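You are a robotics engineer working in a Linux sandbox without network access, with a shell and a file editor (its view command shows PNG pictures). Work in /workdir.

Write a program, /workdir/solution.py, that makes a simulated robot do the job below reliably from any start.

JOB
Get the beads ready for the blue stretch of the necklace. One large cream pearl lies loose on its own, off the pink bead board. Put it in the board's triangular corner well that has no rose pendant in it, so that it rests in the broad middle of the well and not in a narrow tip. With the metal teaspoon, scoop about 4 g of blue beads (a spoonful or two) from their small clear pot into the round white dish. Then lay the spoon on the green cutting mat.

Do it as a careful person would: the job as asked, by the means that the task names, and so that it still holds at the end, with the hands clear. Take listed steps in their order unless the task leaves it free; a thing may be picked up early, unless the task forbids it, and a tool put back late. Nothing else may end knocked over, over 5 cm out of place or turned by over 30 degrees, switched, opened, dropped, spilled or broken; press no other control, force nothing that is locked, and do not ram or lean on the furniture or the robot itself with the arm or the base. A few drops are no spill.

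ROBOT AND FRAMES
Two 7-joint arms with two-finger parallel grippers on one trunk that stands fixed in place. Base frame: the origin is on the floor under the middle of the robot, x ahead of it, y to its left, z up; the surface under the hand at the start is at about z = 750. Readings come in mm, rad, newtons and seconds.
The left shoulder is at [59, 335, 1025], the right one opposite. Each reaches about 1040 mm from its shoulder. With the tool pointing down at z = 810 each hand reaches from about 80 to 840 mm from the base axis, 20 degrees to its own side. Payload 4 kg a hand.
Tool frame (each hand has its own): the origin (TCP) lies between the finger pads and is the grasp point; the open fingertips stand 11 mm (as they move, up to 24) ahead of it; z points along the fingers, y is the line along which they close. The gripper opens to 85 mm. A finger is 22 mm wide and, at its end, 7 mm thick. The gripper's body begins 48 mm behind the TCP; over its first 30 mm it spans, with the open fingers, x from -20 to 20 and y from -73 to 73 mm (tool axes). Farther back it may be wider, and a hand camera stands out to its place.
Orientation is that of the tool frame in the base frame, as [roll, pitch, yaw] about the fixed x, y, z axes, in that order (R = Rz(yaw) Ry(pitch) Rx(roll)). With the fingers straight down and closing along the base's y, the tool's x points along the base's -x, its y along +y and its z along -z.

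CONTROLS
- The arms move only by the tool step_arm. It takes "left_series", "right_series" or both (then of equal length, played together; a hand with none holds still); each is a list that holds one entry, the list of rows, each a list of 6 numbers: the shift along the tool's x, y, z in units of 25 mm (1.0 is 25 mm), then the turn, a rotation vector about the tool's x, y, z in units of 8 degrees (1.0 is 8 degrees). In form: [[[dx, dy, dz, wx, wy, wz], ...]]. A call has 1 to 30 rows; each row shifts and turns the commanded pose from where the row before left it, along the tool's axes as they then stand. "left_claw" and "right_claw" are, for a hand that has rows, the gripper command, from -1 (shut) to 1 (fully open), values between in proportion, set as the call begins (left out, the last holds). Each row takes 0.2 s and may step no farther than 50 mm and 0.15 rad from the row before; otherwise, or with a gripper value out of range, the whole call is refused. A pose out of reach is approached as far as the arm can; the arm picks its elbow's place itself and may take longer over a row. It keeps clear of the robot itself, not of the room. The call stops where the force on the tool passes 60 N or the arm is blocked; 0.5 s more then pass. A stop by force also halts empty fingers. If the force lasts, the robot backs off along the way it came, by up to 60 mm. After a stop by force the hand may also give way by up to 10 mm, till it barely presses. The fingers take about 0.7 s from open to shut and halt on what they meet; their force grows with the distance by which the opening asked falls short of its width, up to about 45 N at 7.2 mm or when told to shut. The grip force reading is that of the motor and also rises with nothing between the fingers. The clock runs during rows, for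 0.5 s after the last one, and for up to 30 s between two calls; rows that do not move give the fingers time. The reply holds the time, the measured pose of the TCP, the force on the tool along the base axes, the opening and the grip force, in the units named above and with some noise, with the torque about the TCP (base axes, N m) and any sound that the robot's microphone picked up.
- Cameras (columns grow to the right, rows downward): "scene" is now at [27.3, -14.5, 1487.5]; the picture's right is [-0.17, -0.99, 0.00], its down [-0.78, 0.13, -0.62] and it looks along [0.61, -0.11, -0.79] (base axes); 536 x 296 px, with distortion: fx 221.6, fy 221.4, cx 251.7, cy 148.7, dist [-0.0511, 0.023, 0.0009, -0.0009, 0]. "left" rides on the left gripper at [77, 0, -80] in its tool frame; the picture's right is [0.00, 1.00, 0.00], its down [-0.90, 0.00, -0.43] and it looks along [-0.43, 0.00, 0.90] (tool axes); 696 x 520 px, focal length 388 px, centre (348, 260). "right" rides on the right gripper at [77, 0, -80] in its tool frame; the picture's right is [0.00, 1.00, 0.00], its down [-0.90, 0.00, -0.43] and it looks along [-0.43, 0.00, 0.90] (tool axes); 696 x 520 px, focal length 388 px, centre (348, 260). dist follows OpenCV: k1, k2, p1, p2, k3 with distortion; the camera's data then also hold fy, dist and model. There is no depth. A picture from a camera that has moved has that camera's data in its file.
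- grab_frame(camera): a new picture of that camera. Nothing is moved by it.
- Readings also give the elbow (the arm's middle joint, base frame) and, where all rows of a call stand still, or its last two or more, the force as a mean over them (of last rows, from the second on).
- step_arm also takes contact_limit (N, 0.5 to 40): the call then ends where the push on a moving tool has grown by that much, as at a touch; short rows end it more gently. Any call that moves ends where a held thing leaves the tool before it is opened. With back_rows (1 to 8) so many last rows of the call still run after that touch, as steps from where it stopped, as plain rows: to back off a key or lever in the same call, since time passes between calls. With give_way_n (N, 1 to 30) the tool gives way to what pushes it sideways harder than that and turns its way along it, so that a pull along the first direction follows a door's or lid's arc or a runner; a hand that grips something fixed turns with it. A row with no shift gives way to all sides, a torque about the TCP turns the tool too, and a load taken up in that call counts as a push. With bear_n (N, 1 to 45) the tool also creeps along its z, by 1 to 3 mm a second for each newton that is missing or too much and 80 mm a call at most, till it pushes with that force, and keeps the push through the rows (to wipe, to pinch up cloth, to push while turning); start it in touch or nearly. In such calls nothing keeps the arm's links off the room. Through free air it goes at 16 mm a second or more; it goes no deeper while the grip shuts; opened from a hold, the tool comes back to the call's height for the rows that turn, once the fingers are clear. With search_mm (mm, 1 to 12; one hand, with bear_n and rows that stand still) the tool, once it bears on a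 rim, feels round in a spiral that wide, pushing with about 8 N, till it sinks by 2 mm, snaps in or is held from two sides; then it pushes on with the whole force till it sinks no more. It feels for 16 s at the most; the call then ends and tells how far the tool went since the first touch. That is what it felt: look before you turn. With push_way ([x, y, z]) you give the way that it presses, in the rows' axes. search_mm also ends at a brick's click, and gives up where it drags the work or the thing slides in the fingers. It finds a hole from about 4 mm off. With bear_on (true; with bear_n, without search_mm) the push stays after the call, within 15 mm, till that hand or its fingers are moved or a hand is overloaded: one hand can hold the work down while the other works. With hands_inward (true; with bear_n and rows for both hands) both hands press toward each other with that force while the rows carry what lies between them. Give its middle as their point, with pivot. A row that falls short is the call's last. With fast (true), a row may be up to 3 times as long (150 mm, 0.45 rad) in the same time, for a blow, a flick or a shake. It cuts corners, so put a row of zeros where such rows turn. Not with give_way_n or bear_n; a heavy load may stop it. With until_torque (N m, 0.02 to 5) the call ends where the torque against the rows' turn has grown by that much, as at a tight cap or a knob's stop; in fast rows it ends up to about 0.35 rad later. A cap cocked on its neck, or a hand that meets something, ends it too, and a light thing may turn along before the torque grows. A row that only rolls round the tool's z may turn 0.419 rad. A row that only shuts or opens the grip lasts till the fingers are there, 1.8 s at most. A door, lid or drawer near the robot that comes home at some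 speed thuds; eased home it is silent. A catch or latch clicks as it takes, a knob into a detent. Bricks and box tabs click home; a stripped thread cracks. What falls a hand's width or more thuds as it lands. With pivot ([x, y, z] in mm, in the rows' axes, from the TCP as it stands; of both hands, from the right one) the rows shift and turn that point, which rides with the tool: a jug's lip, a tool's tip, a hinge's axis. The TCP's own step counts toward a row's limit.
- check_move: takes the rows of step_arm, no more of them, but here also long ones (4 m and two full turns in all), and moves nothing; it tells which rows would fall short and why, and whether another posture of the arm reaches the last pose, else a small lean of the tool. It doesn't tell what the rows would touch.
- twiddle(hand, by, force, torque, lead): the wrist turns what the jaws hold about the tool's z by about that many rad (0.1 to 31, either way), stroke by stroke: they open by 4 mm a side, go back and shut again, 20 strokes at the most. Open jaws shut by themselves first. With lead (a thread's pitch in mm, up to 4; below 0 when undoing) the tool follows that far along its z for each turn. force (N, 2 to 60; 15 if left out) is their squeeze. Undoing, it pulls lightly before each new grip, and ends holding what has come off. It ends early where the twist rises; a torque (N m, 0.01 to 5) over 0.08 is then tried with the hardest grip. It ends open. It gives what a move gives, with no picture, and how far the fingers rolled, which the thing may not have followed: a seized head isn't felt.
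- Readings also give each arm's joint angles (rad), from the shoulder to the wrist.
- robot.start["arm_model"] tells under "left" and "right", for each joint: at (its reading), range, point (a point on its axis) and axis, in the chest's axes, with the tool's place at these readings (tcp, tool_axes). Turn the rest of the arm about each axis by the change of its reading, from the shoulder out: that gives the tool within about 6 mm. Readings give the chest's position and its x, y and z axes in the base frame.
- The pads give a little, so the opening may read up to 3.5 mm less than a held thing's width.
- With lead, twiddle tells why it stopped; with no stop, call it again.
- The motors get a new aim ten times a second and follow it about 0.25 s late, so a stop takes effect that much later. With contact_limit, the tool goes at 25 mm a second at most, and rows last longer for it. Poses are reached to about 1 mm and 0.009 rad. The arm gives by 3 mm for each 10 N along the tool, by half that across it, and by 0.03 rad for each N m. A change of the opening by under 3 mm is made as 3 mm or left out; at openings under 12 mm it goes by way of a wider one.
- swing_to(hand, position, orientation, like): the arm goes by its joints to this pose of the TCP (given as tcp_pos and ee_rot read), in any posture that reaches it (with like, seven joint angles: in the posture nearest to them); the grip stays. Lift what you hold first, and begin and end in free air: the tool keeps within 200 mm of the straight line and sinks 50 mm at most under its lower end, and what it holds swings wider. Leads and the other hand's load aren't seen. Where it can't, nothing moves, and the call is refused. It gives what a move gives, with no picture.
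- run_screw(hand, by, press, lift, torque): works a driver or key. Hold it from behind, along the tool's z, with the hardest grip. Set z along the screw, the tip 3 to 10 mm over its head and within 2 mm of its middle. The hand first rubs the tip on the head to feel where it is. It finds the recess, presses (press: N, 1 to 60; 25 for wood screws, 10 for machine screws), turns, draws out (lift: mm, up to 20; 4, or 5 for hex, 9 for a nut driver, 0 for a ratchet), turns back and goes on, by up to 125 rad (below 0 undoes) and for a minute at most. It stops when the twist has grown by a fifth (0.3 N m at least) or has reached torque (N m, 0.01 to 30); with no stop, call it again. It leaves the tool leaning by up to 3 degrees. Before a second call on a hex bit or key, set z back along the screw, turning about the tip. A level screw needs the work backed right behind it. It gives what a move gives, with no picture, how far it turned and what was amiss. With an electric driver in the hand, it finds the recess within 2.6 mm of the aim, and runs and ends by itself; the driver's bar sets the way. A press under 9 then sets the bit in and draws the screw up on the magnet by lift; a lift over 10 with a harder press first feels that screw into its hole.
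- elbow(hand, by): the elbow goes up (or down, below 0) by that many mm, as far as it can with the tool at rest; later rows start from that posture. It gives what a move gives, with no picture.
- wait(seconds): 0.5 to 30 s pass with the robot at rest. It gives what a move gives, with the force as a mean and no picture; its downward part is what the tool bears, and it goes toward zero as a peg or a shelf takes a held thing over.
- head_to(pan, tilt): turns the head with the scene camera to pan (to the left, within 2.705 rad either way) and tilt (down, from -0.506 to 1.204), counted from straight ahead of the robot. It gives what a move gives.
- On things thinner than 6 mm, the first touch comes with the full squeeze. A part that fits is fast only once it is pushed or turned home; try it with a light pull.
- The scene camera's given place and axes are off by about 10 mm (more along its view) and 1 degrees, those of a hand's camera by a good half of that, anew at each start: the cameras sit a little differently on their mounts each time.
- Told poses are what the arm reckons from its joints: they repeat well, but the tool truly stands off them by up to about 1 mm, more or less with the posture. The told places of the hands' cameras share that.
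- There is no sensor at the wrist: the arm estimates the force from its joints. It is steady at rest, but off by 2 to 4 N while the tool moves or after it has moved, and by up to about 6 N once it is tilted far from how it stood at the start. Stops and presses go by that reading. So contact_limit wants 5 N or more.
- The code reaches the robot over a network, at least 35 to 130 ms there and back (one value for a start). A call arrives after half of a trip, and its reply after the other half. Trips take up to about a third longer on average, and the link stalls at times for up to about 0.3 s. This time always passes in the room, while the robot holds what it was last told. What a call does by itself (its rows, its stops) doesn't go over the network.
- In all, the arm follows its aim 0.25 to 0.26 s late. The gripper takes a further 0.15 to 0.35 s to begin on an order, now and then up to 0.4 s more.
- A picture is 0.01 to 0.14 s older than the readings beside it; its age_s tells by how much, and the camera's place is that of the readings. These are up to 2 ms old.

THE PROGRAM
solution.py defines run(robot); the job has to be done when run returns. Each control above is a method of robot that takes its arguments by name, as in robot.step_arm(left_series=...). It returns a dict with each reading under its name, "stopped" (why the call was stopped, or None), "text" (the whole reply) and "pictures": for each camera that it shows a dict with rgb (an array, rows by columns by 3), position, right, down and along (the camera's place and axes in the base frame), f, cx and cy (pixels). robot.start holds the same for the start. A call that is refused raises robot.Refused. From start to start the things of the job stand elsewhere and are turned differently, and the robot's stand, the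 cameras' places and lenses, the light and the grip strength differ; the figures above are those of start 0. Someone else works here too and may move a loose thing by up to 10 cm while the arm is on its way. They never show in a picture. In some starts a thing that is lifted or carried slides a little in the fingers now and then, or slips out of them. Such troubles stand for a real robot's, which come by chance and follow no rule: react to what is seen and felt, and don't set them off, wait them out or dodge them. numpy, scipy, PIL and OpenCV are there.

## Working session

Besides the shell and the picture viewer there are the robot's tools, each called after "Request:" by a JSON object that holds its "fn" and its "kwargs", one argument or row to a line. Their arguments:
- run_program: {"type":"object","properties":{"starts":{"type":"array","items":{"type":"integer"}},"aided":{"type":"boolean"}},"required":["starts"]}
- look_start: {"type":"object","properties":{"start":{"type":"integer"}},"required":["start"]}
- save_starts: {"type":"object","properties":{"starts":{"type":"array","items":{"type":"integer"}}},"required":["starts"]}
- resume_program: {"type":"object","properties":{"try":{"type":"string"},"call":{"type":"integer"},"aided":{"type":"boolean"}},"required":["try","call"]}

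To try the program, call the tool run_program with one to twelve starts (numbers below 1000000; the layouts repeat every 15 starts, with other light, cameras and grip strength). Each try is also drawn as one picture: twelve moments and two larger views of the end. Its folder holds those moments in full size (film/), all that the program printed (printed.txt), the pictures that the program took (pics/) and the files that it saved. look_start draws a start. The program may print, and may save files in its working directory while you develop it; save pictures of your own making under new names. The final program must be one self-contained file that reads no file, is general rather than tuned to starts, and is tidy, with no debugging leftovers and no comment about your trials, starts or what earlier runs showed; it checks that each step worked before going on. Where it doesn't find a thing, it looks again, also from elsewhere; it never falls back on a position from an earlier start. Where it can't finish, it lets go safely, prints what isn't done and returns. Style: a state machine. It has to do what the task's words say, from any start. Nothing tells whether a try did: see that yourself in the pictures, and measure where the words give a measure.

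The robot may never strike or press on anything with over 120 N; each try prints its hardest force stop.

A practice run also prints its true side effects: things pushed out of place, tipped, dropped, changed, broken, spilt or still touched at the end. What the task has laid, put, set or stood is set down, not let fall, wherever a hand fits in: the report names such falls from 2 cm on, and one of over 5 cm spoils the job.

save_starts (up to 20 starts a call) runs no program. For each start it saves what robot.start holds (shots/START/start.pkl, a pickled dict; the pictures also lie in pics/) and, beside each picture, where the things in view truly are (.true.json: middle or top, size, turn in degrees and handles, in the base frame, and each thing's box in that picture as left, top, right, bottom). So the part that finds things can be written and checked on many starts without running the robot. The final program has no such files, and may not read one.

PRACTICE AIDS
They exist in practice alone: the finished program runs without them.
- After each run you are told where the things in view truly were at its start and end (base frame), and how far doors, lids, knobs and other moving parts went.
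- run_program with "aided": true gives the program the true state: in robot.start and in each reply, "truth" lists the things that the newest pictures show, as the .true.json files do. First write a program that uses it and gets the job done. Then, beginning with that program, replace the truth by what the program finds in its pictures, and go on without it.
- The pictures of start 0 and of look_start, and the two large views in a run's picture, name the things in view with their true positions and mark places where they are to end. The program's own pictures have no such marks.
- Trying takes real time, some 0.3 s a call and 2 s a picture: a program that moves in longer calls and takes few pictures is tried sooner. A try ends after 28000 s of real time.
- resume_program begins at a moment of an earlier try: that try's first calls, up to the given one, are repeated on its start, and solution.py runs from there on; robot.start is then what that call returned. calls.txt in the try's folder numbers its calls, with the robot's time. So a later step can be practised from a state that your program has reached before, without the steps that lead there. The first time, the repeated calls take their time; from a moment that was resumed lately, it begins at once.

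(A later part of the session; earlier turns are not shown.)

Request:
{"fn": "run_program", "kwargs": {
  "starts": [5,13],
  "aided": true
}}

```text
start 5: the program ran to its end; ended at 186 s after 125 calls; force stops 0; side effects: none; picture: runs/018_start5/film.png
truly, at the start (base frame, mm): 8 mm cream pearl bead middle [550.0, -210.0, 754.0], turned -90.0 degrees; bead board corner well top [694.0, -142.0, 755.0], turned -90.0 degrees; teaspoon middle [406.0, 266.0, 757.0], turned -143.0 degrees; pot of blue beads middle [392.0, -174.0, 780.0], turned -34.0 degrees; sorting dish middle [398.0, -21.0, 766.0], turned -89.0 degrees; cutting mat middle [818.0, -50.0, 751.0], turned -90.0 degrees; rose pendant middle [680.0, 15.0, 769.0], turned -90.0 degrees; pliers middle [678.0, -488.0, 758.0], turned -20.0 degrees; cream pearl bead middle [714.0, -116.0, 766.0], turned -95.0 degrees; cream pearl bead middle [699.0, -26.0, 766.0], turned -77.0 degrees; cream pearl bead middle [711.0, -112.0, 766.0], turned 136.0 degrees; blue pearl bead middle [708.0, -107.0, 766.0], turned 46.0 degrees; cream pearl bead middle [697.0, -31.0, 766.0], turned -74.0 degrees; cream pearl bead middle [705.0, -103.0, 766.0], turned -89.0 degrees; blue pearl bead middle [695.0, -37.0, 766.0], turned -120.0 degrees; beading line spool middle [771.0, 166.0, 773.0], turned -90.0 degrees
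truly, at the end (base frame, mm): 8 mm cream pearl bead middle [689.0, -145.0, 759.0], turned -89.0 degrees; bead board corner well top [693.0, -145.0, 755.0], turned -89.0 degrees; teaspoon middle [617.0, 48.0, 760.0], turned -90.0 degrees; pot of blue beads middle [386.0, -174.0, 780.0], turned -37.0 degrees; sorting dish middle [398.0, -21.0, 766.0], turned -89.0 degrees; cutting mat middle [818.0, -50.0, 751.0], turned -90.0 degrees
truly, parts that move: 4 mm silver ring lid turns from 0 (shut) to 105 (open) degrees: -0 at the start, -0 to -0 on the way, -0 at the end; 4 mm gold ring lid turns from 0 (shut) to 105 (open) degrees: -0 at the start, -0 to -0 on the way, -0 at the end; 5 mm silver ring lid turns from 0 (shut) to 105 (open) degrees: -0 at the start, -0 to -0 on the way, -0 at the end; 5 mm gold ring lid turns from 0 (shut) to 105 (open) degrees: -0 at the start, -0 to -0 on the way, -0 at the end; 6 mm silver ring lid turns from 0 (shut) to 105 (open) degrees: -0 at the start, -0 to -0 on the way, -0 at the end; 6 mm gold ring lid turns from 0 (shut) to 105 (open) degrees: -0 at the start, -0 to -0 on the way, -0 at the end; 7 mm silver ring lid turns from 0 (shut) to 105 (open) degrees: -0 at the start, -0 to -0 on the way, -0 at the end
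The job is done.

start 13: the program ran to its end; ended at 125 s after 87 calls; force stops 0; side effects: none; picture: runs/018_start13/film.png
truly, at the start (base frame, mm): 8 mm cream pearl bead middle [550.0, -210.0, 754.0], turned -90.0 degrees; bead board corner well top [694.0, -142.0, 755.0], turned -90.0 degrees; teaspoon middle [491.0, 348.0, 757.0], turned -10.0 degrees; pot of blue beads middle [534.0, -27.0, 780.0], turned -6.0 degrees; sorting dish middle [490.0, 90.0, 766.0], turned -90.0 degrees; cutting mat middle [818.0, -50.0, 751.0], turned -90.0 degrees; cream pearl bead middle [693.0, -65.0, 766.0], turned -93.0 degrees; cream pearl bead middle [694.0, -48.0, 766.0], turned -162.0 degrees; gold lobster clasp middle [721.0, -74.0, 766.0], turned -76.0 degrees; cream pearl bead middle [699.0, -26.0, 766.0], turned -77.0 degrees; rose pendant middle [680.0, 15.0, 769.0], turned -90.0 degrees; gold eye pin middle [763.0, -62.0, 756.0], turned 84.0 degrees; gold head pin middle [756.0, -45.0, 756.0], turned -102.0 degrees; gold eye pin middle [766.0, -57.0, 756.0], turned -90.0 degrees; gold head pin middle [772.0, -54.0, 756.0], turned -86.0 degrees; gold head pin middle [776.0, -58.0, 756.0], turned -91.0 degrees
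truly, at the end (base frame, mm): bead board corner well top [694.0, -145.0, 755.0], turned -89.0 degrees; teaspoon middle [438.0, 331.0, 757.0], turned 30.0 degrees; pot of blue beads middle [534.0, -27.0, 780.0], turned -6.0 degrees; sorting dish middle [490.0, 90.0, 766.0], turned -90.0 degrees; cutting mat middle [818.0, -50.0, 751.0], turned -90.0 degrees; microfibre cloth middle [708.0, 483.0, 753.0], its own corners [[603.0, 581.0, 754.0], [608.0, 384.0, 753.0], [806.0, 388.0, 753.0], [802.0, 585.0, 754.0]], 100% lying open; beading line spool middle [771.0, 166.0, 773.0], turned -90.0 degrees; rose pendant middle [678.0, 12.0, 769.0], turned -90.0 degrees; bangle stand middle [849.0, 268.0, 808.0], turned -90.0 degrees; gift box middle [690.0, 650.0, 764.0], turned -84.0 degrees
truly, parts that move: 4 mm silver ring lid turns from 0 (shut) to 105 (open) degrees: -0 at the start, -0 to -0 on the way, -0 at the end; 4 mm gold ring lid turns from 0 (shut) to 105 (open) degrees: -0 at the start, -0 to -0 on the way, -0 at the end; 5 mm silver ring lid turns from 0 (shut) to 105 (open) degrees: -0 at the start, -0 to -0 on the way, -0 at the end; 5 mm gold ring lid turns from 0 (shut) to 105 (open) degrees: -0 at the start, -0 to -0 on the way, -0 at the end; 6 mm silver ring lid turns from 0 (shut) to 105 (open) degrees: -0 at the start, -0 to -0 on the way, -0 at the end; 6 mm gold ring lid turns from 0 (shut) to 105 (open) degrees: -0 at the start, -0 to -0 on the way, -0 at the end; beading line end turns from 0 (shut) to 150 (open) degrees: 0 at the start, 0 to 0 on the way, 0 at the end
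take_spoon: the spoon is not where it was seen
```

```bash
cd /workdir && ls && wc -l src/*.py && cat src/a_head.py src/b_camera.py
```

```text
__pycache__
dev
pics
runs
shots
solution.py
src
start0
  106 src/a_head.py
  213 src/b_camera.py
  211 src/c_arm.py
  277 src/d_things.py
  546 src/e_job.py
 1353 total
"""Put the loose pearl into the bead board's empty corner well, spoon about 4 g of blue
beads into the dish and lay the spoon on the cutting mat.

Lengths are in mm and angles in degrees, in the robot's base frame, unless noted.
A pose is a pair (position, rotation matrix).
"""
import functools
import itertools

import cv2
import numpy as np
from scipy import ndimage, optimize
from scipy.spatial.transform import Rotation

TABLE = 750.0
MAT_TOP = TABLE + 3.0
UP = np.array([0.0, 0.0, 1.0])
CAMERA_MOUNT = np.array([77.0, 0.0, -80.0])
CAMERA_AXES = np.array([[0.0, -0.903, -0.4296], [1.0, 0.0, 0.0], [0.0, -0.4296, 0.903]])
FINGER_TIP = 24.0
FINGER_HALF_WIDTH = 11.0
FULLY_OPEN = 85.0
AMPLE_ROOM = 0.35


class Setback(Exception):
    """A step did not work out; the state machine decides how to go on."""


# ---------------------------------------------------------------- geometry

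def turned(axis, degrees):
    return Rotation.from_euler(axis, degrees, degrees=True).as_matrix()


def heading(yaw):
    return np.array([np.cos(np.radians(yaw)), np.sin(np.radians(yaw)), 0.0])


def bearing(vector):
    return float(np.degrees(np.arctan2(vector[1], vector[0])))


def wrapped(degrees):
    return (degrees + 180.0) % 360.0 - 180.0


def at_height(point, z):
    return np.array([point[0], point[1], z], float)


def gap(a, b):
    """Distance between two points, seen from above."""
    return float(np.hypot(a[0] - b[0], a[1] - b[1]))


def tool_frame(yaw, pitch=90.0):
    """Fingers point toward yaw, pitch below the horizontal, with the camera on that side."""
    return turned("z", yaw) @ turned("y", pitch - 90.0) @ np.diag([1.0, -1.0, -1.0])


def raised(pose, by):
    return pose[0] + by * UP, pose[1]


def angle_between(first, last):
    """The turn from one pose to another, in rad."""
    return float(np.arccos(np.clip((np.sum(first[1] * last[1]) - 1.0) / 2.0, -1.0, 1.0)))


def aimed(target, distance, yaw, pitch=90.0):
    """The pose from which the hand's camera looks straight at a target."""
    frame = tool_frame(yaw, pitch)
    return np.array(target, float) - frame @ (CAMERA_MOUNT + distance * CAMERA_AXES[:, 2]), frame


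def between(first, last, count):
    """Evenly spaced poses on the straight way from one pose to another, without the first."""
    turn = Rotation.from_matrix(first[1].T @ last[1]).as_rotvec()
    return [(first[0] + (last[0] - first[0]) * k / count,
             first[1] @ Rotation.from_rotvec(turn * k / count).as_matrix())
            for k in range(1, count + 1)]


def subdivided(start, poses, step, turn):
    """The way from start through poses, in steps of at most step mm and turn rad."""
    way = []
    for pose in poses:
        count = max(np.linalg.norm(pose[0] - start[0]) / step, angle_between(start, pose) / turn)
        if count > 0.02:
            way += between(start, pose, int(np.ceil(count)))
            start = pose
    return way or [start]


def rows_along(start, poses):
    """step_arm rows that lead from start through poses, one row each."""
    rows = []
    for pose in poses:
        shift = start[1].T @ (pose[0] - start[0]) / 25.0
        turn = Rotation.from_matrix(start[1].T @ pose[1]).as_rotvec(degrees=True) / 8.0
        rows.append([float(value) for value in (*shift, *turn)])
        start = pose
    return rows


# ---------------------------------------------------------------- cameras

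class View:
    """A hand camera's picture with its place in the room.

    mount corrects the told place: a shift (mm) and a turn (rad), both in the camera's axes.
    """

    def __init__(self, picture, mount=np.zeros(6)):
        self.picture = picture
        self.rgb = np.ascontiguousarray(picture["rgb"])
        self.f = float(picture["f"])
        self.middle = np.array([picture["cx"], picture["cy"]], float) - 0.5
        told = np.column_stack([picture["right"], picture["down"], picture["along"]])
        self.origin = np.array(picture["position"], float) + told @ mount[:3]
        self.axes = told @ Rotation.from_rotvec(mount[3:]).as_matrix()
        self.tool = told @ CAMERA_AXES.T
        self.tcp = np.array(picture["position"], float) - self.tool @ CAMERA_MOUNT

    def project(self, points):
        local = (np.asarray(points, float) - self.origin) @ self.axes
        return self.middle + self.f * local[..., :2] / np.maximum(local[..., 2:], 1e-6)

    def rays(self, pixels):
        flat = (np.asarray(pixels, float) - self.middle) / self.f
        return np.concatenate([flat, np.ones_like(flat[..., :1])], axis=-1) @ self.axes.T

    def on_plane(self, pixels, z):
        rays = self.rays(pixels)
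        return self.origin + rays * ((z - self.origin[2]) / rays[..., 2])[..., None]

    def clear(self):
        """Where the hand's own fingers do not hide the room."""
        half = self.picture["opening"] / 2.0
        tip = np.sqrt(57.5 ** 2 - (half - 5.5) ** 2) - 33.0
        finger = [(12, half - 1.5, tip + 1), (12, half + 9, tip + 1), (12, half - 1.5, tip - 42),
                  (14, half + 20, tip - 16), (14, half + 24, tip - 42)]
        link = [(20, half + 1, tip - 36), (20, half + 20, tip - 36), (20, half + 42, tip - 44),
                (20, 80, tip - 75), (20, half / 2, tip - 75)]
        hidden = np.zeros(self.rgb.shape[:2], np.uint8)
        for part, side in itertools.product((finger, link), (1, -1)):
            corners = np.array([(x * face, y * side, z) for x, y, z in part for face in (1, -1)])
            pixels = np.clip(self.project(self.tcp + corners @ self.tool.T), -3000, 3000)
            cv2.fillConvexPoly(hidden, cv2.convexHull(pixels.astype(np.int32)), 1)
        return hidden == 0

    def sample(self, image, points):
        """The values of an image of this view's size where the points appear."""
        pixels = self.project(points).astype(np.float32)
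        grid = pixels.reshape(-1, pixels.shape[-2], 2)
        values = cv2.remap(image, grid[..., 0], grid[..., 1], cv2.INTER_LINEAR)
        return values.reshape(pixels.shape[:-1] + image.shape[2:])

    def shows(self, points):
        return self.sample(self.clear.astype(np.float32), points) > 0.99

    def tints(self):
        """Log brightness, red over green and blue over green; the last two ignore shadows."""
        logs = np.log(blurred(self.rgb, 0.9) + 6.0)
        return logs.mean(axis=2), logs[..., 0] - logs[..., 1], logs[..., 2] - logs[..., 1]

    def colour(self):
        """How far each pixel is from the white and grey of the room's light."""
        return np.hypot(self.tints[1] - 0.07, self.tints[2] + 0.06)

    def green(self):
        _, red, blue = (blurred(tint, 1.2) for tint in self.tints)
        return opened((red < -0.01) & (blue < 0.10), 2) & self.clear

    def pink(self):
        _, red, blue = (blurred(tint, 1.2) for tint in self.tints)
        return opened((red + 1.3 * blue > 0.13) & (red > 0.12) & (red > blue + 0.08), 1) & self.clear

    def blue(self):
        return np.clip((self.tints[2] - self.tints[1]) / 0.5, 0.0, 1.0) * self.clear


class Chart:
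    """A square grid on a level plane; its rows run along x and its columns along y."""

    def __init__(self, centre, reach, cell, z):
        self.cell, self.z = cell, z
        self.corner = np.array(centre[:2], float) - reach
        steps = np.arange(int(2 * reach / cell) + 1)
        self.points = self.place(np.stack(np.meshgrid(steps, steps, indexing="ij"), axis=-1))

    def place(self, cells):
        flat = self.corner + np.asarray(cells, float) * self.cell
        return np.concatenate([flat, np.full_like(flat[..., :1], self.z)], axis=-1)

    def cells(self, points):
        return (np.asarray(points, float)[..., :2] - self.corner) / self.cell


def blurred(image, sigma):
    return cv2.GaussianBlur(image.astype(np.float32), (0, 0), sigma)


def disc(radius):
    size = 2 * int(round(radius)) + 1
    return cv2.getStructuringElement(cv2.MORPH_ELLIPSE, (size, size))


def opened(mask, radius):
    return cv2.morphologyEx(mask.astype(np.uint8), cv2.MORPH_OPEN, disc(radius)) > 0


def closed(mask, radius):
    return cv2.morphologyEx(mask.astype(np.uint8), cv2.MORPH_CLOSE, disc(radius)) > 0


def grown(mask, radius):
    return cv2.dilate(mask.astype(np.uint8), disc(radius)) > 0


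def fit_outline(view, evidence, outline, guess, spread, searches):
    """Adjust the parameters of an outline so that evidence drops across it.

    outline(parameters) gives short segments that run anticlockwise round the thing, spread
    says how far each parameter may be off, and searches how far to look in each round (mm).
    Returns the parameters and the share of the outline that lies on an edge.
    """
    guess, spread = np.array(guess, float), np.array(spread, float)
    parameters, share = guess, 0.0
    evidence, clear = evidence.astype(np.float32), view.clear.astype(np.float32)
    for search in searches:
        segments = outline(parameters)
        ends = view.project(segments)
        along = ends[:, 1] - ends[:, 0]
        outward = along[:, ::-1] * [-1.0, 1.0] / np.linalg.norm(along, axis=1, keepdims=True)
        scale = view.f / np.linalg.norm(segments.mean(axis=(0, 1)) - view.origin)
        offsets = np.arange(-search * scale - 2.5, search * scale + 2.6, 0.25)
        probes = (ends.mean(axis=1)[:, None] + offsets[:, None] * outward[:, None]).astype(np.float32)
        profiles = cv2.remap(evidence, probes[..., 0], probes[..., 1], cv2.INTER_LINEAR)
        seen = cv2.remap(clear, probes[..., 0], probes[..., 1], cv2.INTER_LINEAR).min(axis=1) > 0.99
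        if seen.sum() < 12:
            return parameters, 0.0
        drops = -ndimage.gaussian_filter1d(profiles, 4.0, axis=1, order=1, mode="nearest")
        best = (drops * (1.0 - 0.3 * (offsets / offsets[-1]) ** 2)).argmax(axis=1)
        strength = np.maximum(drops[np.arange(len(best)), best], 0.0) * seen
        weight = np.minimum(1.0, strength / (np.median(strength[seen]) + 1e-9))
        edge = probes[np.arange(len(best)), best]
        tolerance = max(0.7, 0.2 * search * scale)

        def misses(trial):
            return np.sum((view.project(outline(trial)).mean(axis=1) - edge) * outward, axis=1)

        parameters = optimize.least_squares(
            lambda trial: np.r_[weight * misses(trial) / tolerance, (trial - guess) / spread],
            parameters, loss="soft_l1", x_scale=spread).x
        share = float(np.mean((np.abs(misses(parameters)) < max(1.5, 0.8 * scale)) & (weight > 0.3)))
    return parameters, share


def segments_of(points):
    return np.stack([points[:-1], points[1:]], axis=1)


def circle(centre, radius, z, count=72):
    angles = np.linspace(0.0, 2.0 * np.pi, count + 1)
    return at_height(centre, z) + radius * np.column_stack([np.cos(angles), np.sin(angles), 0.0 * angles])


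def calibrate(pictures, centre):
    """The mount correction with which the mat's print lies at one place in all pictures.

    Returns it with the number of marks that agree.
    """
    chart = Chart(centre, 170.0, 0.5, MAT_TOP)
    sift = cv2.SIFT_create(1500, contrastThreshold=0.015)
    marks = []
    for picture in pictures:
        view = View(picture)
        grey = blurred(view.rgb.mean(axis=2), 0.5)
        relief = view.sample(grey / (blurred(grey, 8.0) + 2.0), chart.points)
        on_mat = ~grown(~closed(view.green, 3), 5)
        inside = view.sample(on_mat.astype(np.uint8), chart.points)
        image = np.clip(100 + 250 * (relief - 1.0), 0, 255).astype(np.uint8)
        found = {key.pt: key.size for key in sift.detect(image, inside)}
        keys, codes = sift.compute(image, [cv2.KeyPoint(*at, max(size, 5.0), 0) for at, size in found.items()])
        if len(keys) < 10:
            continue
        places = chart.place([key.pt[::-1] for key in keys])
        marks.append((picture, places, view.project(places), codes))
    pairs = []
    for (one, places_a, pixels_a, codes_a), (other, places_b, pixels_b, codes_b) in itertools.combinations(marks, 2):
        unlike = np.sqrt(np.maximum(0, (codes_a ** 2).sum(1)[:, None] + (codes_b ** 2).sum(1) - 2 * codes_a @ codes_b.T))
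        unlike[np.linalg.norm(places_a[:, None] - places_b, axis=2) > 45.0] = 1e4
        best = unlike.argmin(axis=1)
        two = np.partition(unlike, 1, axis=1)
        sure = (two[:, 0] < 0.8 * two[:, 1]) & (unlike.argmin(axis=0)[best] == np.arange(len(best)))
        pairs.append((one, pixels_a[sure], other, pixels_b[best[sure]]))
    if not pairs:
        return np.zeros(6), 0

    def misfit(mount):
        return np.concatenate([View(one, mount).on_plane(a, MAT_TOP) - View(other, mount).on_plane(b, MAT_TOP)
                               for one, a, other, b in pairs])[:, :2]

    spread = np.array([8.0, 8.0, 10.0, 0.015, 0.015, 0.015])
    mount = np.zeros(6)
    for scale in (6.0, 2.0, 0.7, 0.4):
        mount = optimize.least_squares(lambda m: np.r_[misfit(m).ravel() / scale, m / spread], mount,
                                       loss="cauchy", x_scale=spread).x
    return mount, int(np.sum(np.linalg.norm(misfit(mount), axis=1) < 1.0))
```

```bash
cd /workdir && cat src/c_arm.py src/d_things.py
```

```text
# ---------------------------------------------------------------- arms

class Reach:
    """The arm's kinematics, for judging many ways at once before one is taken."""

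    SEEDS = np.array([[0.0, 0.7, swivel, 1.5, *wrist, roll]
                      for swivel in (-0.4, -1.1)
                      for wrist in ((0.4, 1.2), (0.4, -0.6), (2.0, 1.0), (-1.5, 1.0))
                      for roll in (-1.8, 0.0, 1.8)])

    def __init__(self, start, side):
        model = start["arm_model"][side]
        chest, frame = np.array(start["chest position"]), np.array(start["chest axes"]).T
        self.at = np.array(model["at"])
        self.low, self.high = np.array(model["range"]).T
        self.points = np.array(model["point"]) @ frame.T + chest
        self.axes = np.array(model["axis"]) @ frame.T
        self.axes /= np.linalg.norm(self.axes, axis=1, keepdims=True)
        self.tcp = frame @ model["tcp"] + chest
        self.tool = frame @ np.array(model["tool_axes"]).T
        self.shoulder = self.points[1]

    def forward(self, joints):
        """TCP, tool frame, joint points and joint axes for a batch of postures."""
        frame = np.tile(np.eye(3), (len(joints), 1, 1))
        shift = np.zeros((len(joints), 3))
        points, axes = [], []
        for point, axis, angle in zip(self.points, self.axes, (joints - self.at).T):
            points.append(frame @ point + shift)
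            axes.append(frame @ axis)
            frame = frame @ Rotation.from_rotvec(angle[:, None] * axis).as_matrix()
            shift = points[-1] - frame @ point
        return frame @ self.tcp + shift, frame @ self.tool, np.stack(points, 1), np.stack(axes, 1)

    def solve(self, joints, places, frames, rounds):
        """Postures near the given ones that reach the poses, and the room that each leaves."""
        for _ in range(rounds):
            tcp, tool, points, axes = self.forward(joints)
            turn = Rotation.from_matrix(frames @ tool.transpose(0, 2, 1)).as_rotvec()
            error = np.concatenate([(places - tcp) / 300.0, turn], axis=1)
            lever = np.concatenate([np.cross(axes, tcp[:, None] - points) / 300.0, axes], axis=2)
            normal = lever.transpose(0, 2, 1) @ lever + 1e-3 * np.eye(6)
            step = (lever @ np.linalg.solve(normal, error[..., None]))[..., 0]
            step *= 0.4 / np.maximum(0.4, np.abs(step).max(axis=1, keepdims=True))
            joints = np.clip(joints + step, self.low, self.high)
        room = np.minimum(joints - self.low, self.high - joints) * [1.0, 1.0, 1.0, 0.6, 0.6, 1.3, 0.6]
        elbow_room = (points[:, 3, 2] - TABLE - 220.0) / 400.0
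        missed = np.maximum(0.0, np.linalg.norm(error, axis=1) - 0.02)
        return joints, np.minimum(room.min(axis=1), elbow_room) - 10.0 * missed

    def follow(self, joints, ways):
        """The least room to the arm's limits along each way (equally many poses each)."""
        places = np.array([[pose[0] for pose in way] for way in ways]).swapaxes(0, 1)
        frames = np.array([[pose[1] for pose in way] for way in ways]).swapaxes(0, 1)
        joints = np.broadcast_to(joints, (len(ways), 7))
        place, frame = self.forward(joints)[:2]
        least = np.full(len(ways), np.inf)
        for goal, goal_frame in zip(places, frames):
            turn = Rotation.from_matrix(frame.transpose(0, 2, 1) @ goal_frame).as_rotvec()
            count = 1 + int(max(np.linalg.norm(turn, axis=1).max() / 0.25,
                                np.linalg.norm(goal - place, axis=1).max() / 70.0))
            for part in np.arange(1, count + 1) / count:
                joints, room = self.solve(joints, place + part * (goal - place),
                                          frame @ Rotation.from_rotvec(part * turn).as_matrix(), 3)
                least = np.minimum(least, room)
            place, frame = goal, goal_frame
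        return least

    def enter(self, ways):
        """For each way, the room that its best first posture leaves, and that posture."""
        firsts = {}
        for way in ways:
            firsts.setdefault(way[0][0].tobytes() + way[0][1].tobytes(), way[0])
        count = len(self.SEEDS)
        joints, room = self.solve(np.tile(self.SEEDS, (len(firsts), 1)),
                                  np.repeat([pose[0] for pose in firsts.values()], count, axis=0),
                                  np.repeat([pose[1] for pose in firsts.values()], count, axis=0), 30)
        choices = {}
        for key, postures, rooms in zip(firsts, joints.reshape(-1, count, 7), room.reshape(-1, count)):
            choices[key] = []
            for k in np.argsort(-rooms):
                if rooms[k] > 0 and all(np.abs(postures[k] - other).max() > 0.45 for other in choices[key]):
                    choices[key].append(postures[k])
        trials = [(k, posture) for k, way in enumerate(ways)
                  for posture in choices[way[0][0].tobytes() + way[0][1].tobytes()][:4]]
        best, postures = np.full(len(ways), -1.0), [None] * len(ways)
        if trials:
            rooms = self.follow(np.array([posture for _, posture in trials]), [ways[k] for k, _ in trials])
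            for (k, posture), room in zip(trials, rooms):
                if room > best[k]:
                    best[k], postures[k] = room, posture
        return best, postures


class Link:
    """The robot and its newest readings."""

    def __init__(self, robot):
        self.robot, self.readings = robot, robot.start

    def call(self, control, **orders):
        try:
            return getattr(self.robot, control)(**orders)
        except self.robot.Refused as refusal:
            raise Setback(f"{control} was refused: {refusal}") from refusal

    def act(self, control, **orders):
        self.readings = self.call(control, **orders)
        return self.readings["stopped"]


class Arm:
    """One arm with its gripper and its camera."""

    TRAVEL_HEIGHT = TABLE + 100.0
    LEAST_ROOM = 0.04

    def __init__(self, link, side):
        self.link, self.side = link, side
        self.sign = 1.0 if side == "left" else -1.0
        self.reach = Reach(link.robot.start, side)
        self.mount = np.zeros(6)

    def reading(self, name):
        return self.link.readings[f"{self.side}_{name}"]

    @property
    def pose(self):
        return np.array(self.reading("tcp_pos"), float), Rotation.from_euler("xyz", self.reading("ee_rot")).as_matrix()

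    @property
    def opening(self):
        return float(self.reading("gripper_width"))

    def step(self, rows, opening=None, **limits):
        if opening is not None:
            limits[f"{self.side}_claw"] = float(np.clip(2.0 * opening / FULLY_OPEN - 1.0, -1.0, 1.0))
        return self.link.act("step_arm", **{f"{self.side}_series": [rows]}, **limits)

    def move(self, poses, step=40.0, turn=0.13, opening=None):
        """Go through the poses in straight lines."""
        way = subdivided(self.pose, poses, step, turn)
        for first in range(0, len(way), 29):
            part = way[first:first + 29]
            stopped = self.step(rows_along(self.pose, part + part[-1:]), opening)
            if stopped:
                raise Setback(stopped)
            if np.linalg.norm(self.pose[0] - part[-1][0]) > 8.0 or angle_between(self.pose, part[-1]) > 0.06:
                raise Setback(f"the {self.side} hand fell short of its aim")

    def lower(self, pose):
        """Go slowly toward a pose and stop at a touch; tells whether there was one."""
        way = subdivided(self.pose, [pose], 2.0, 0.05)[:30]
        return bool(self.step(rows_along(self.pose, way), contact_limit=6.0))

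    def grip(self, opening):
        self.step([[0.0] * 6] * 6, opening)
        return self.opening

    def look(self):
        picture = self.link.call("grab_frame", camera=self.side)["pictures"][self.side]
        return View({**picture, "opening": self.opening}, self.mount)

    def can(self, poses):
        rows = rows_along(self.pose, poses)
        return "short" not in self.link.call("check_move", **{f"{self.side}_series": [rows]})["text"]

    def lead_ins(self, goal):
        """The ways to a pose at a safe height: turning the short way round and the long way."""
        first, last = (raised(pose, max(0.0, self.TRAVEL_HEIGHT - pose[0][2])) for pose in (self.pose, goal))
        middle = between(first, last, 2)[0]
        return [[first, (middle[0], turned("z", turn) @ middle[1]), last] for turn in (0.0, 180.0)]

    def begin(self, ways, costs=0.0, opening=None, loaded=False):
        """Go to the first pose of the best of some ways, ready to follow it; returns its index."""
        costs = np.broadcast_to(costs, len(ways))
        leads = [lead + way for way in ways for lead in self.lead_ins(way[0])]
        room = self.reach.follow(self.reading("joint angles"), leads)
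        turning = np.array([angle_between(lead[0], lead[1]) + angle_between(lead[1], lead[2]) for lead in leads])
        for k in np.argsort(np.repeat(costs, 2) + 0.03 * turning - np.minimum(room, AMPLE_ROOM) + 9.0 * (room < self.LEAST_ROOM))[:12]:
            if room[k] >= self.LEAST_ROOM and self.can(leads[k]):
                speed = (20.0, 0.09) if loaded else (40.0, 0.13)
                self.move(leads[k][:4], *speed, opening)
                return int(k // 2)
        if not loaded:
            return self.swing_into(ways, costs, opening)
        raise Setback(f"the {self.side} hand has no way to go on")

    def swing_into(self, ways, costs, opening):
        """Take up another posture, high over the table, from which one of the ways can be followed."""
        def aloft(pose):
            return at_height(pose[0] + 0.15 * (self.reach.shoulder - pose[0]), max(pose[0][2], TABLE + 230.0)), pose[1]

        entries = [[aloft(way[0])] + way for way in ways]
        room, postures = self.reach.enter(entries)
        for k in np.argsort(costs - np.minimum(room, AMPLE_ROOM) + 9.0 * (room < self.LEAST_ROOM))[:4]:
            if room[k] < self.LEAST_ROOM:
                break
            self.move([raised(self.pose, max(0.0, self.TRAVEL_HEIGHT - self.pose[0][2])), aloft(self.pose)])
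            place, frame = entries[k][0]
            try:
                self.link.act("swing_to", hand=self.side, position=place.tolist(), like=postures[k].tolist(),
                              orientation=Rotation.from_matrix(frame).as_euler("xyz").tolist())
            except Setback:
                continue
            if self.can(entries[k]):
                self.move(entries[k][:2], opening=opening)
                return int(k)
        raise Setback(f"the {self.side} hand cannot get there")


# ---------------------------------------------------------------- finding the things

PEARL_RADIUS = 4.0
POT_RADIUS, POT_HEIGHT, POT_INNER_RADIUS = 30.5, 60.0, 27.5
DISH_RADIUS, DISH_HEIGHT = 57.3, 31.0
BOARD_WIDTH, BOARD_TOP = 240.0, MAT_TOP + 13.0
WELL_INSET = (38.1, 35.7)
WELL_FLOOR = MAT_TOP + 2.0
SPOON_LENGTH, SPOON_RIM = 140.0, 8.5
# Distance behind the bowl's tip, half width, and height over the bowl's rim.
SPOON_SHAPE = np.array([(0, 0, 0), (0.6, 2.3, 0), (2, 4.3, 0), (5, 7.1, 0), (10, 10.3, 0), (16, 12.8, 0),
                        (20, 13.9, 0), (24, 14.4, 0), (28, 14.3, 0), (32, 13.3, 0), (37, 10.7, 0),
                        (41, 7.0, 0), (44, 2.8, 0), (48, 2.2, 3), (56, 2.1, 4.5), (70, 2.7, 4),
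                        (98, 3.8, -1), (125, 4.3, -5), (136, 4.3, -6.5), (139, 2.8, -7), (140, 0, -7)])


def whole_view(view, cell, z):
    """A chart of about all that a view shows of the table."""
    height = view.origin[2] - z
    return Chart(view.on_plane(view.middle, z), min(1.1 * height, 480.0), cell, z)


def disc_mean(image, radius):
    kernel = disc(radius).astype(np.float32)
    return cv2.filter2D(image.astype(np.float32), -1, kernel / kernel.sum(), borderType=cv2.BORDER_CONSTANT)


def peak(score):
    return np.array(np.unravel_index(np.argmax(score), score.shape))


def ring_values(image, radius, count=12):
    """For each cell, the image's values at places evenly round it."""
    return np.stack([np.roll(image, np.round(radius * heading(yaw)[:2]).astype(int), axis=(0, 1))
                     for yaw in np.arange(count) * 360.0 / count])


def find_mat(views):
    """The mat's front edge (x) and its right and left edges (y)."""
    points = []
    for view in views:
        chart = whole_view(view, 3.0, MAT_TOP)
        mask = opened(view.sample(closed(view.green, 4).astype(np.uint8), chart.points), 5)
        labels, count = ndimage.label(mask)
        points += [chart.points[labels == k] for k in range(1, count + 1) if np.sum(labels == k) > 900]
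    if not points:
        return None
    points = np.concatenate(points)
    return np.percentile(points[:, 0], 0.5), *np.percentile(points[:, 1], [0.2, 99.8])


def find_board(views):
    """About the middle of the bead board's front edge."""
    points = []
    for view in views:
        chart = whole_view(view, 3.0, MAT_TOP + 5.0)
        mask = opened(closed(view.sample(view.pink.astype(np.uint8), chart.points), 3), 4)
        mask &= grown(view.sample(view.green.astype(np.uint8), chart.points), 40)
        labels, count = ndimage.label(mask)
        if count:
            points.append(chart.points[labels == 1 + np.argmax(np.bincount(labels[mask] - 1))])
    if not points:
        return None
    points = np.concatenate(points)
    front = np.percentile(points[:, 0], 1.0)
    sides = np.percentile(points[points[:, 0] < front + 50.0, 1], [1.0, 99.0])
    return np.array([front, sides.mean(), 0.0])


def on_board(board, points):
    """Places given from the middle of the board's front edge, in the base frame."""
    return at_height(board, 0.0) + np.asarray(points, float) @ turned("z", board[2]).T


def fit_board(view, board, searches):
    """The middle of the board's front edge and its turn, or None."""
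    half, z = BOARD_WIDTH / 2.0, MAT_TOP + 1.0
    edges = np.concatenate([segments_of(np.linspace(first, last, 21)) for first, last in (
        ((90, half, z), (8, half, z)), ((0, half - 8, z), (0, 0, z)),
        ((0, 0, z), (0, 8 - half, z)), ((8, -half, z), (90, -half, z)))])
    evidence = np.clip(view.tints[1], -0.1, 0.2) + 0.2 * view.tints[0]
    board, share = fit_outline(view, evidence, lambda trial: on_board(trial, edges), board,
                               (20.0, 20.0, 8.0), searches)
    return board if share > 0.3 else None


def well_middle(board, side):
    """The broad middle of the front corner well on that side (1 left, -1 right)."""
    return on_board(board, (WELL_INSET[0], side * (BOARD_WIDTH / 2.0 - WELL_INSET[1]), WELL_FLOOR))


def well_clutter(view, board, side):
    """How much fine relief, such as a pendant's, is seen over a well's middle."""
    chart = Chart(well_middle(board, side), 12.0, 0.5, BOARD_TOP)
    relief = np.abs(view.tints[0] - cv2.medianBlur(view.tints[0], 5)) + np.abs(view.tints[1] - blurred(view.tints[1], 3.0))
    seen = view.shows(chart.points)
    return float(np.mean(view.sample(relief, chart.points)[seen])) if seen.mean() > 0.5 else None


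def find_pearls(view, near=None, reach=0.0):
    """Lone, pale, pearl-sized spots as (score, middle), the most distinct first."""
    z = MAT_TOP + 2.5
    chart = whole_view(view, 1.0, z) if near is None else Chart(near, reach + 12.0, 0.5, z)
    seen = view.shows(chart.points)
    colour = view.sample(np.minimum(view.colour, 0.35) * (view.blue < 0.3), chart.points)
    bright = view.sample(view.tints[0], chart.points)
    inner, outer = 3.0 / chart.cell, 8.0 / chart.cell
    contrast = ring_values(blurred(colour, 1.0 / chart.cell), outer, 20) - disc_mean(colour, inner)
    contrast += 0.12 * np.clip(disc_mean(bright, inner) - ring_values(blurred(bright, 1.0 / chart.cell), outer, 20), 0, 1)
    score = contrast.min(axis=0) * ~grown(~np.pad(seen[1:-1, 1:-1], 1), 9.0 / chart.cell)
    score *= (disc_mean(colour, inner) < 0.22) & (disc_mean(view.sample(view.blue, chart.points), inner) < 0.1)
    strength = contrast.mean(axis=0)
    spots = []
    while len(spots) < 6 and score.max() > 0.06:
        cell = peak(score)
        close = np.linalg.norm(chart.points - chart.place(cell), axis=-1) < 6.0
        weights = np.maximum(1e-9, strength[close] - 0.5 * strength[tuple(cell)])
        middle = np.average(chart.points[close], axis=0, weights=weights)
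        z = ground_at(view, middle, 10.0) + PEARL_RADIUS
        spots.append((float(score.max()), view.on_plane(view.project(middle), z)))
        score[grown(close, 6.0 / chart.cell)] = 0.0
    return spots


def ground_at(view, point, radius):
    """The height of what a thing lies on, judged by the colours round it."""
    ring = circle(point, radius, point[2], 24)
    if view.sample(view.pink.astype(np.float32), ring).mean() > 0.5:
        return WELL_FLOOR
    return MAT_TOP if view.sample(view.green.astype(np.float32), ring).mean() > 0.5 else TABLE


def find_dish(view):
    """The middle of the round white dish, or None."""
    chart = whole_view(view, 3.0, TABLE + DISH_HEIGHT)
    seen = view.shows(chart.points)
    bright = view.tints[0] > np.median(view.tints[0][view.clear]) - 0.35
    white = view.sample((((view.colour < 0.11) & bright) | (view.blue > 0.3)).astype(np.float32), chart.points) * seen
    plain = white * (view.sample(view.blue, chart.points) < 0.3)
    inner, outer = (DISH_RADIUS - 5.0) / chart.cell, (DISH_RADIUS + 16.0) / chart.cell
    score = disc_mean(white, inner) - ring_values(blurred(white, 1.5), outer).mean(axis=0)
    score *= disc_mean(plain, inner) > 0.4
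    if score.max() < 0.5:
        return None
    middle, share = fit_outline(view, -np.minimum(view.colour, 0.25),
                                lambda trial: segments_of(circle(trial, DISH_RADIUS, chart.z)),
                                chart.place(peak(score))[:2], (20.0, 20.0), (12.0, 5.0, 3.0))
    return at_height(middle, TABLE) if share > 0.3 else None


def find_pot(view):
    """The middle of the pot, by its heap of blue beads, or None."""
    chart = whole_view(view, 2.0, TABLE + 24.0)
    seen = view.shows(chart.points)
    blue = view.sample(np.minimum(1.0, 2.0 * view.blue), chart.points)
    inner = (POT_INNER_RADIUS - 4.0) / chart.cell
    around = np.maximum(blurred(blue, 1.5), 0.5 * ~seen)
    score = disc_mean(blue, inner) - ring_values(around, 50.0 / chart.cell).mean(axis=0)
    grain = view.sample(np.abs(view.tints[0] - blurred(view.tints[0], 3.0)), chart.points)
    score *= disc_mean(grain, 0.6 * inner) > 0.035
    if score.max() < 0.7:
        return None
    close = (np.linalg.norm(chart.points - chart.place(peak(score)), axis=-1) < 48.0) & (blue > 0.5)
    return at_height(chart.points[close].mean(axis=0), TABLE)


def fit_pot(view, pot):
    """The pot's middle, refined from nearly above by the outline of the beads, or None."""
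    ring = segments_of(circle((0.0, 0.0), POT_INNER_RADIUS - 1.0, 0.0))
    far_side = ring.mean(axis=1) @ (pot - view.origin) + POT_INNER_RADIUS ** 2 > 0

    def outline(trial):
        return ring + at_height(trial, TABLE) + np.where(far_side, trial[2], 4.0)[:, None, None] * UP

    evidence = blurred(np.clip(view.tints[2] - view.tints[1], 0.0, 0.8), 1.5)
    fitted, share = fit_outline(view, evidence, outline, (pot[0], pot[1], 24.0), (8.0, 8.0, 5.0), (8.0, 4.0, 4.0))
    return at_height(fitted, TABLE) if share > 0.15 else None


def spoon_outline(length=SPOON_LENGTH):
    """The spoon's edge, anticlockwise, in its own frame: from the bowl's tip, x forward, z up."""
    lengths = np.r_[0.0, np.cumsum(np.linalg.norm(np.diff(SPOON_SHAPE, axis=0), axis=1))]
    side = np.column_stack([np.interp(np.arange(0.0, lengths[-1], 2.0), lengths, column)
                            for column in SPOON_SHAPE.T]) * [-1.0, 1.0, 1.0]
    side = side[side[:, 0] >= -length]
    return np.concatenate([side[:0:-1] * [1.0, -1.0, 1.0], side])


def metal(view):
    """High where a pixel looks like bare steel rather than wood, mat or shadow."""
    bright = view.tints[0]
    ground = cv2.resize(cv2.medianBlur((cv2.resize(bright, None, fx=0.25, fy=0.25) * 40).astype(np.uint8), 41),
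                        bright.shape[::-1]) / 40.0
    return (np.clip(1.0 - view.colour / 0.25, 0.0, 1.0) + np.clip(np.abs(ground - bright) - 0.15, 0.0, 0.6)).astype(np.float32)


def fit_spoon(view, tip, yaw, searches):
    """The tip and the heading of a lying spoon, refined from a guess, or None."""
    outline = segments_of(spoon_outline())
    fitted, share = fit_outline(
        view, metal(view), lambda trial: at_height(trial, tip[2]) + outline @ turned("z", trial[2]).T,
        (tip[0], tip[1], yaw), (8.0, 8.0, 8.0), searches)
    return (at_height(fitted, tip[2]), float(fitted[2])) if share > 0.4 else None


def find_spoon(view):
    """The tip and the heading of the lying spoon, or None."""
    chart = whole_view(view, 2.5, TABLE + SPOON_RIM + 1.5)
    seen = view.shows(chart.points)
    cell_pixels = chart.cell * view.f / (view.origin[2] - TABLE)
    image = view.sample(blurred(metal(view), 0.3 * cell_pixels), chart.points)
    image[~seen] = np.median(image[seen])
    steps = np.arange(-34, 35) * chart.cell
    grid = np.stack(np.meshgrid(steps, steps, indexing="ij"), axis=-1)
    best = (0.0, None, None)
    for yaw in np.arange(0.0, 180.0, 4.0):
        behind, aside = SPOON_LENGTH / 2.0 - grid @ heading(yaw)[:2], grid @ heading(yaw + 90.0)[:2]
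        beyond = np.abs(aside) - np.interp(behind, SPOON_SHAPE[:, 0], SPOON_SHAPE[:, 1])
        kernels = []
        for first, last in ((0.0, 44.0), (55.0, 138.0)):
            part = (behind > first) & (behind < last)
            inside, outside = part & (beyond < 0.0), part & (beyond > 3.0) & (beyond < 11.0)
            kernels += [(inside / inside.sum() - flank / flank.sum()).astype(np.float32)
                        for flank in (outside & (aside > 0), outside & (aside < 0))]
        for turn, way in ((0.0, 1), (180.0, -1)):
            score = np.min([cv2.filter2D(image, -1, kernel[::way, ::way]) for kernel in kernels], axis=0)
            if score.max() > best[0]:
                best = (score.max(), chart.place(peak(score)), yaw + turn)
    score, middle, yaw = best
    if score < 0.4:
        return None
    middle = view.on_plane(view.project(middle), ground_at(view, middle, 20.0) + SPOON_RIM)
    return fit_spoon(view, middle + SPOON_LENGTH / 2.0 * heading(yaw), yaw, (6.0, 3.0, 1.5))


class Hold:
    """How the spoon sits between the fingers.

    They pinch the handle at one place of the tool; the spoon may slide along and turn there.
    """

    PITCH = 45.0
    BEHIND_TIP = 98.0
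    FRAME = tool_frame(0.0, PITCH)
    CORNER = np.array([-FINGER_HALF_WIDTH, 0.0, FINGER_TIP])
    PINCH = CORNER + FRAME.T @ UP * (SPOON_RIM - 1.4)

    def __init__(self, behind_tip=BEHIND_TIP, pitch=0.0, yaw=0.0, roll=0.0):
        self.parameters = (behind_tip, pitch, yaw, roll)
        self.axes = self.FRAME.T @ turned("z", yaw) @ turned("y", pitch) @ turned("x", roll)
        height = np.interp(behind_tip, SPOON_SHAPE[:, 0], SPOON_SHAPE[:, 2])
        self.tip = self.PINCH - self.axes @ [-behind_tip, 0.0, height]

    def pose(self, tip, yaw, pitch=0.0):
        """The tool's pose that puts the bowl's tip there, heading yaw and dipping by pitch."""
        frame = turned("z", yaw) @ turned("y", pitch) @ self.axes.T
        return np.array(tip, float) - frame @ self.tip, frame

    def spoon(self, pose):
        """The tip and the heading of the spoon with the tool at a pose."""
        return pose[0] + pose[1] @ self.tip, bearing(pose[1] @ self.axes[:, 1]) - 90.0

    def measured(self, view):
        """The hold as the hand's own camera shows it, or None."""
        edge = segments_of(spoon_outline(75.0))

        def outline(trial):
            hold = Hold(*trial)
            return view.tcp + (hold.tip + edge @ hold.axes.T) @ view.tool.T

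        evidence = metal(view)
        fits = [fit_outline(view, evidence, outline, np.add(self.parameters, (slide, 0.0, 0.0, 0.0)),
                            (8.0, 4.0, 2.0, 4.0), (5.0, 2.5, 1.2, 1.2)) for slide in (0.0, -9.0, 9.0, -18.0)]
        parameters, share = max(fits, key=lambda fit: fit[1])
        return Hold(*parameters) if share > 0.5 else None
```

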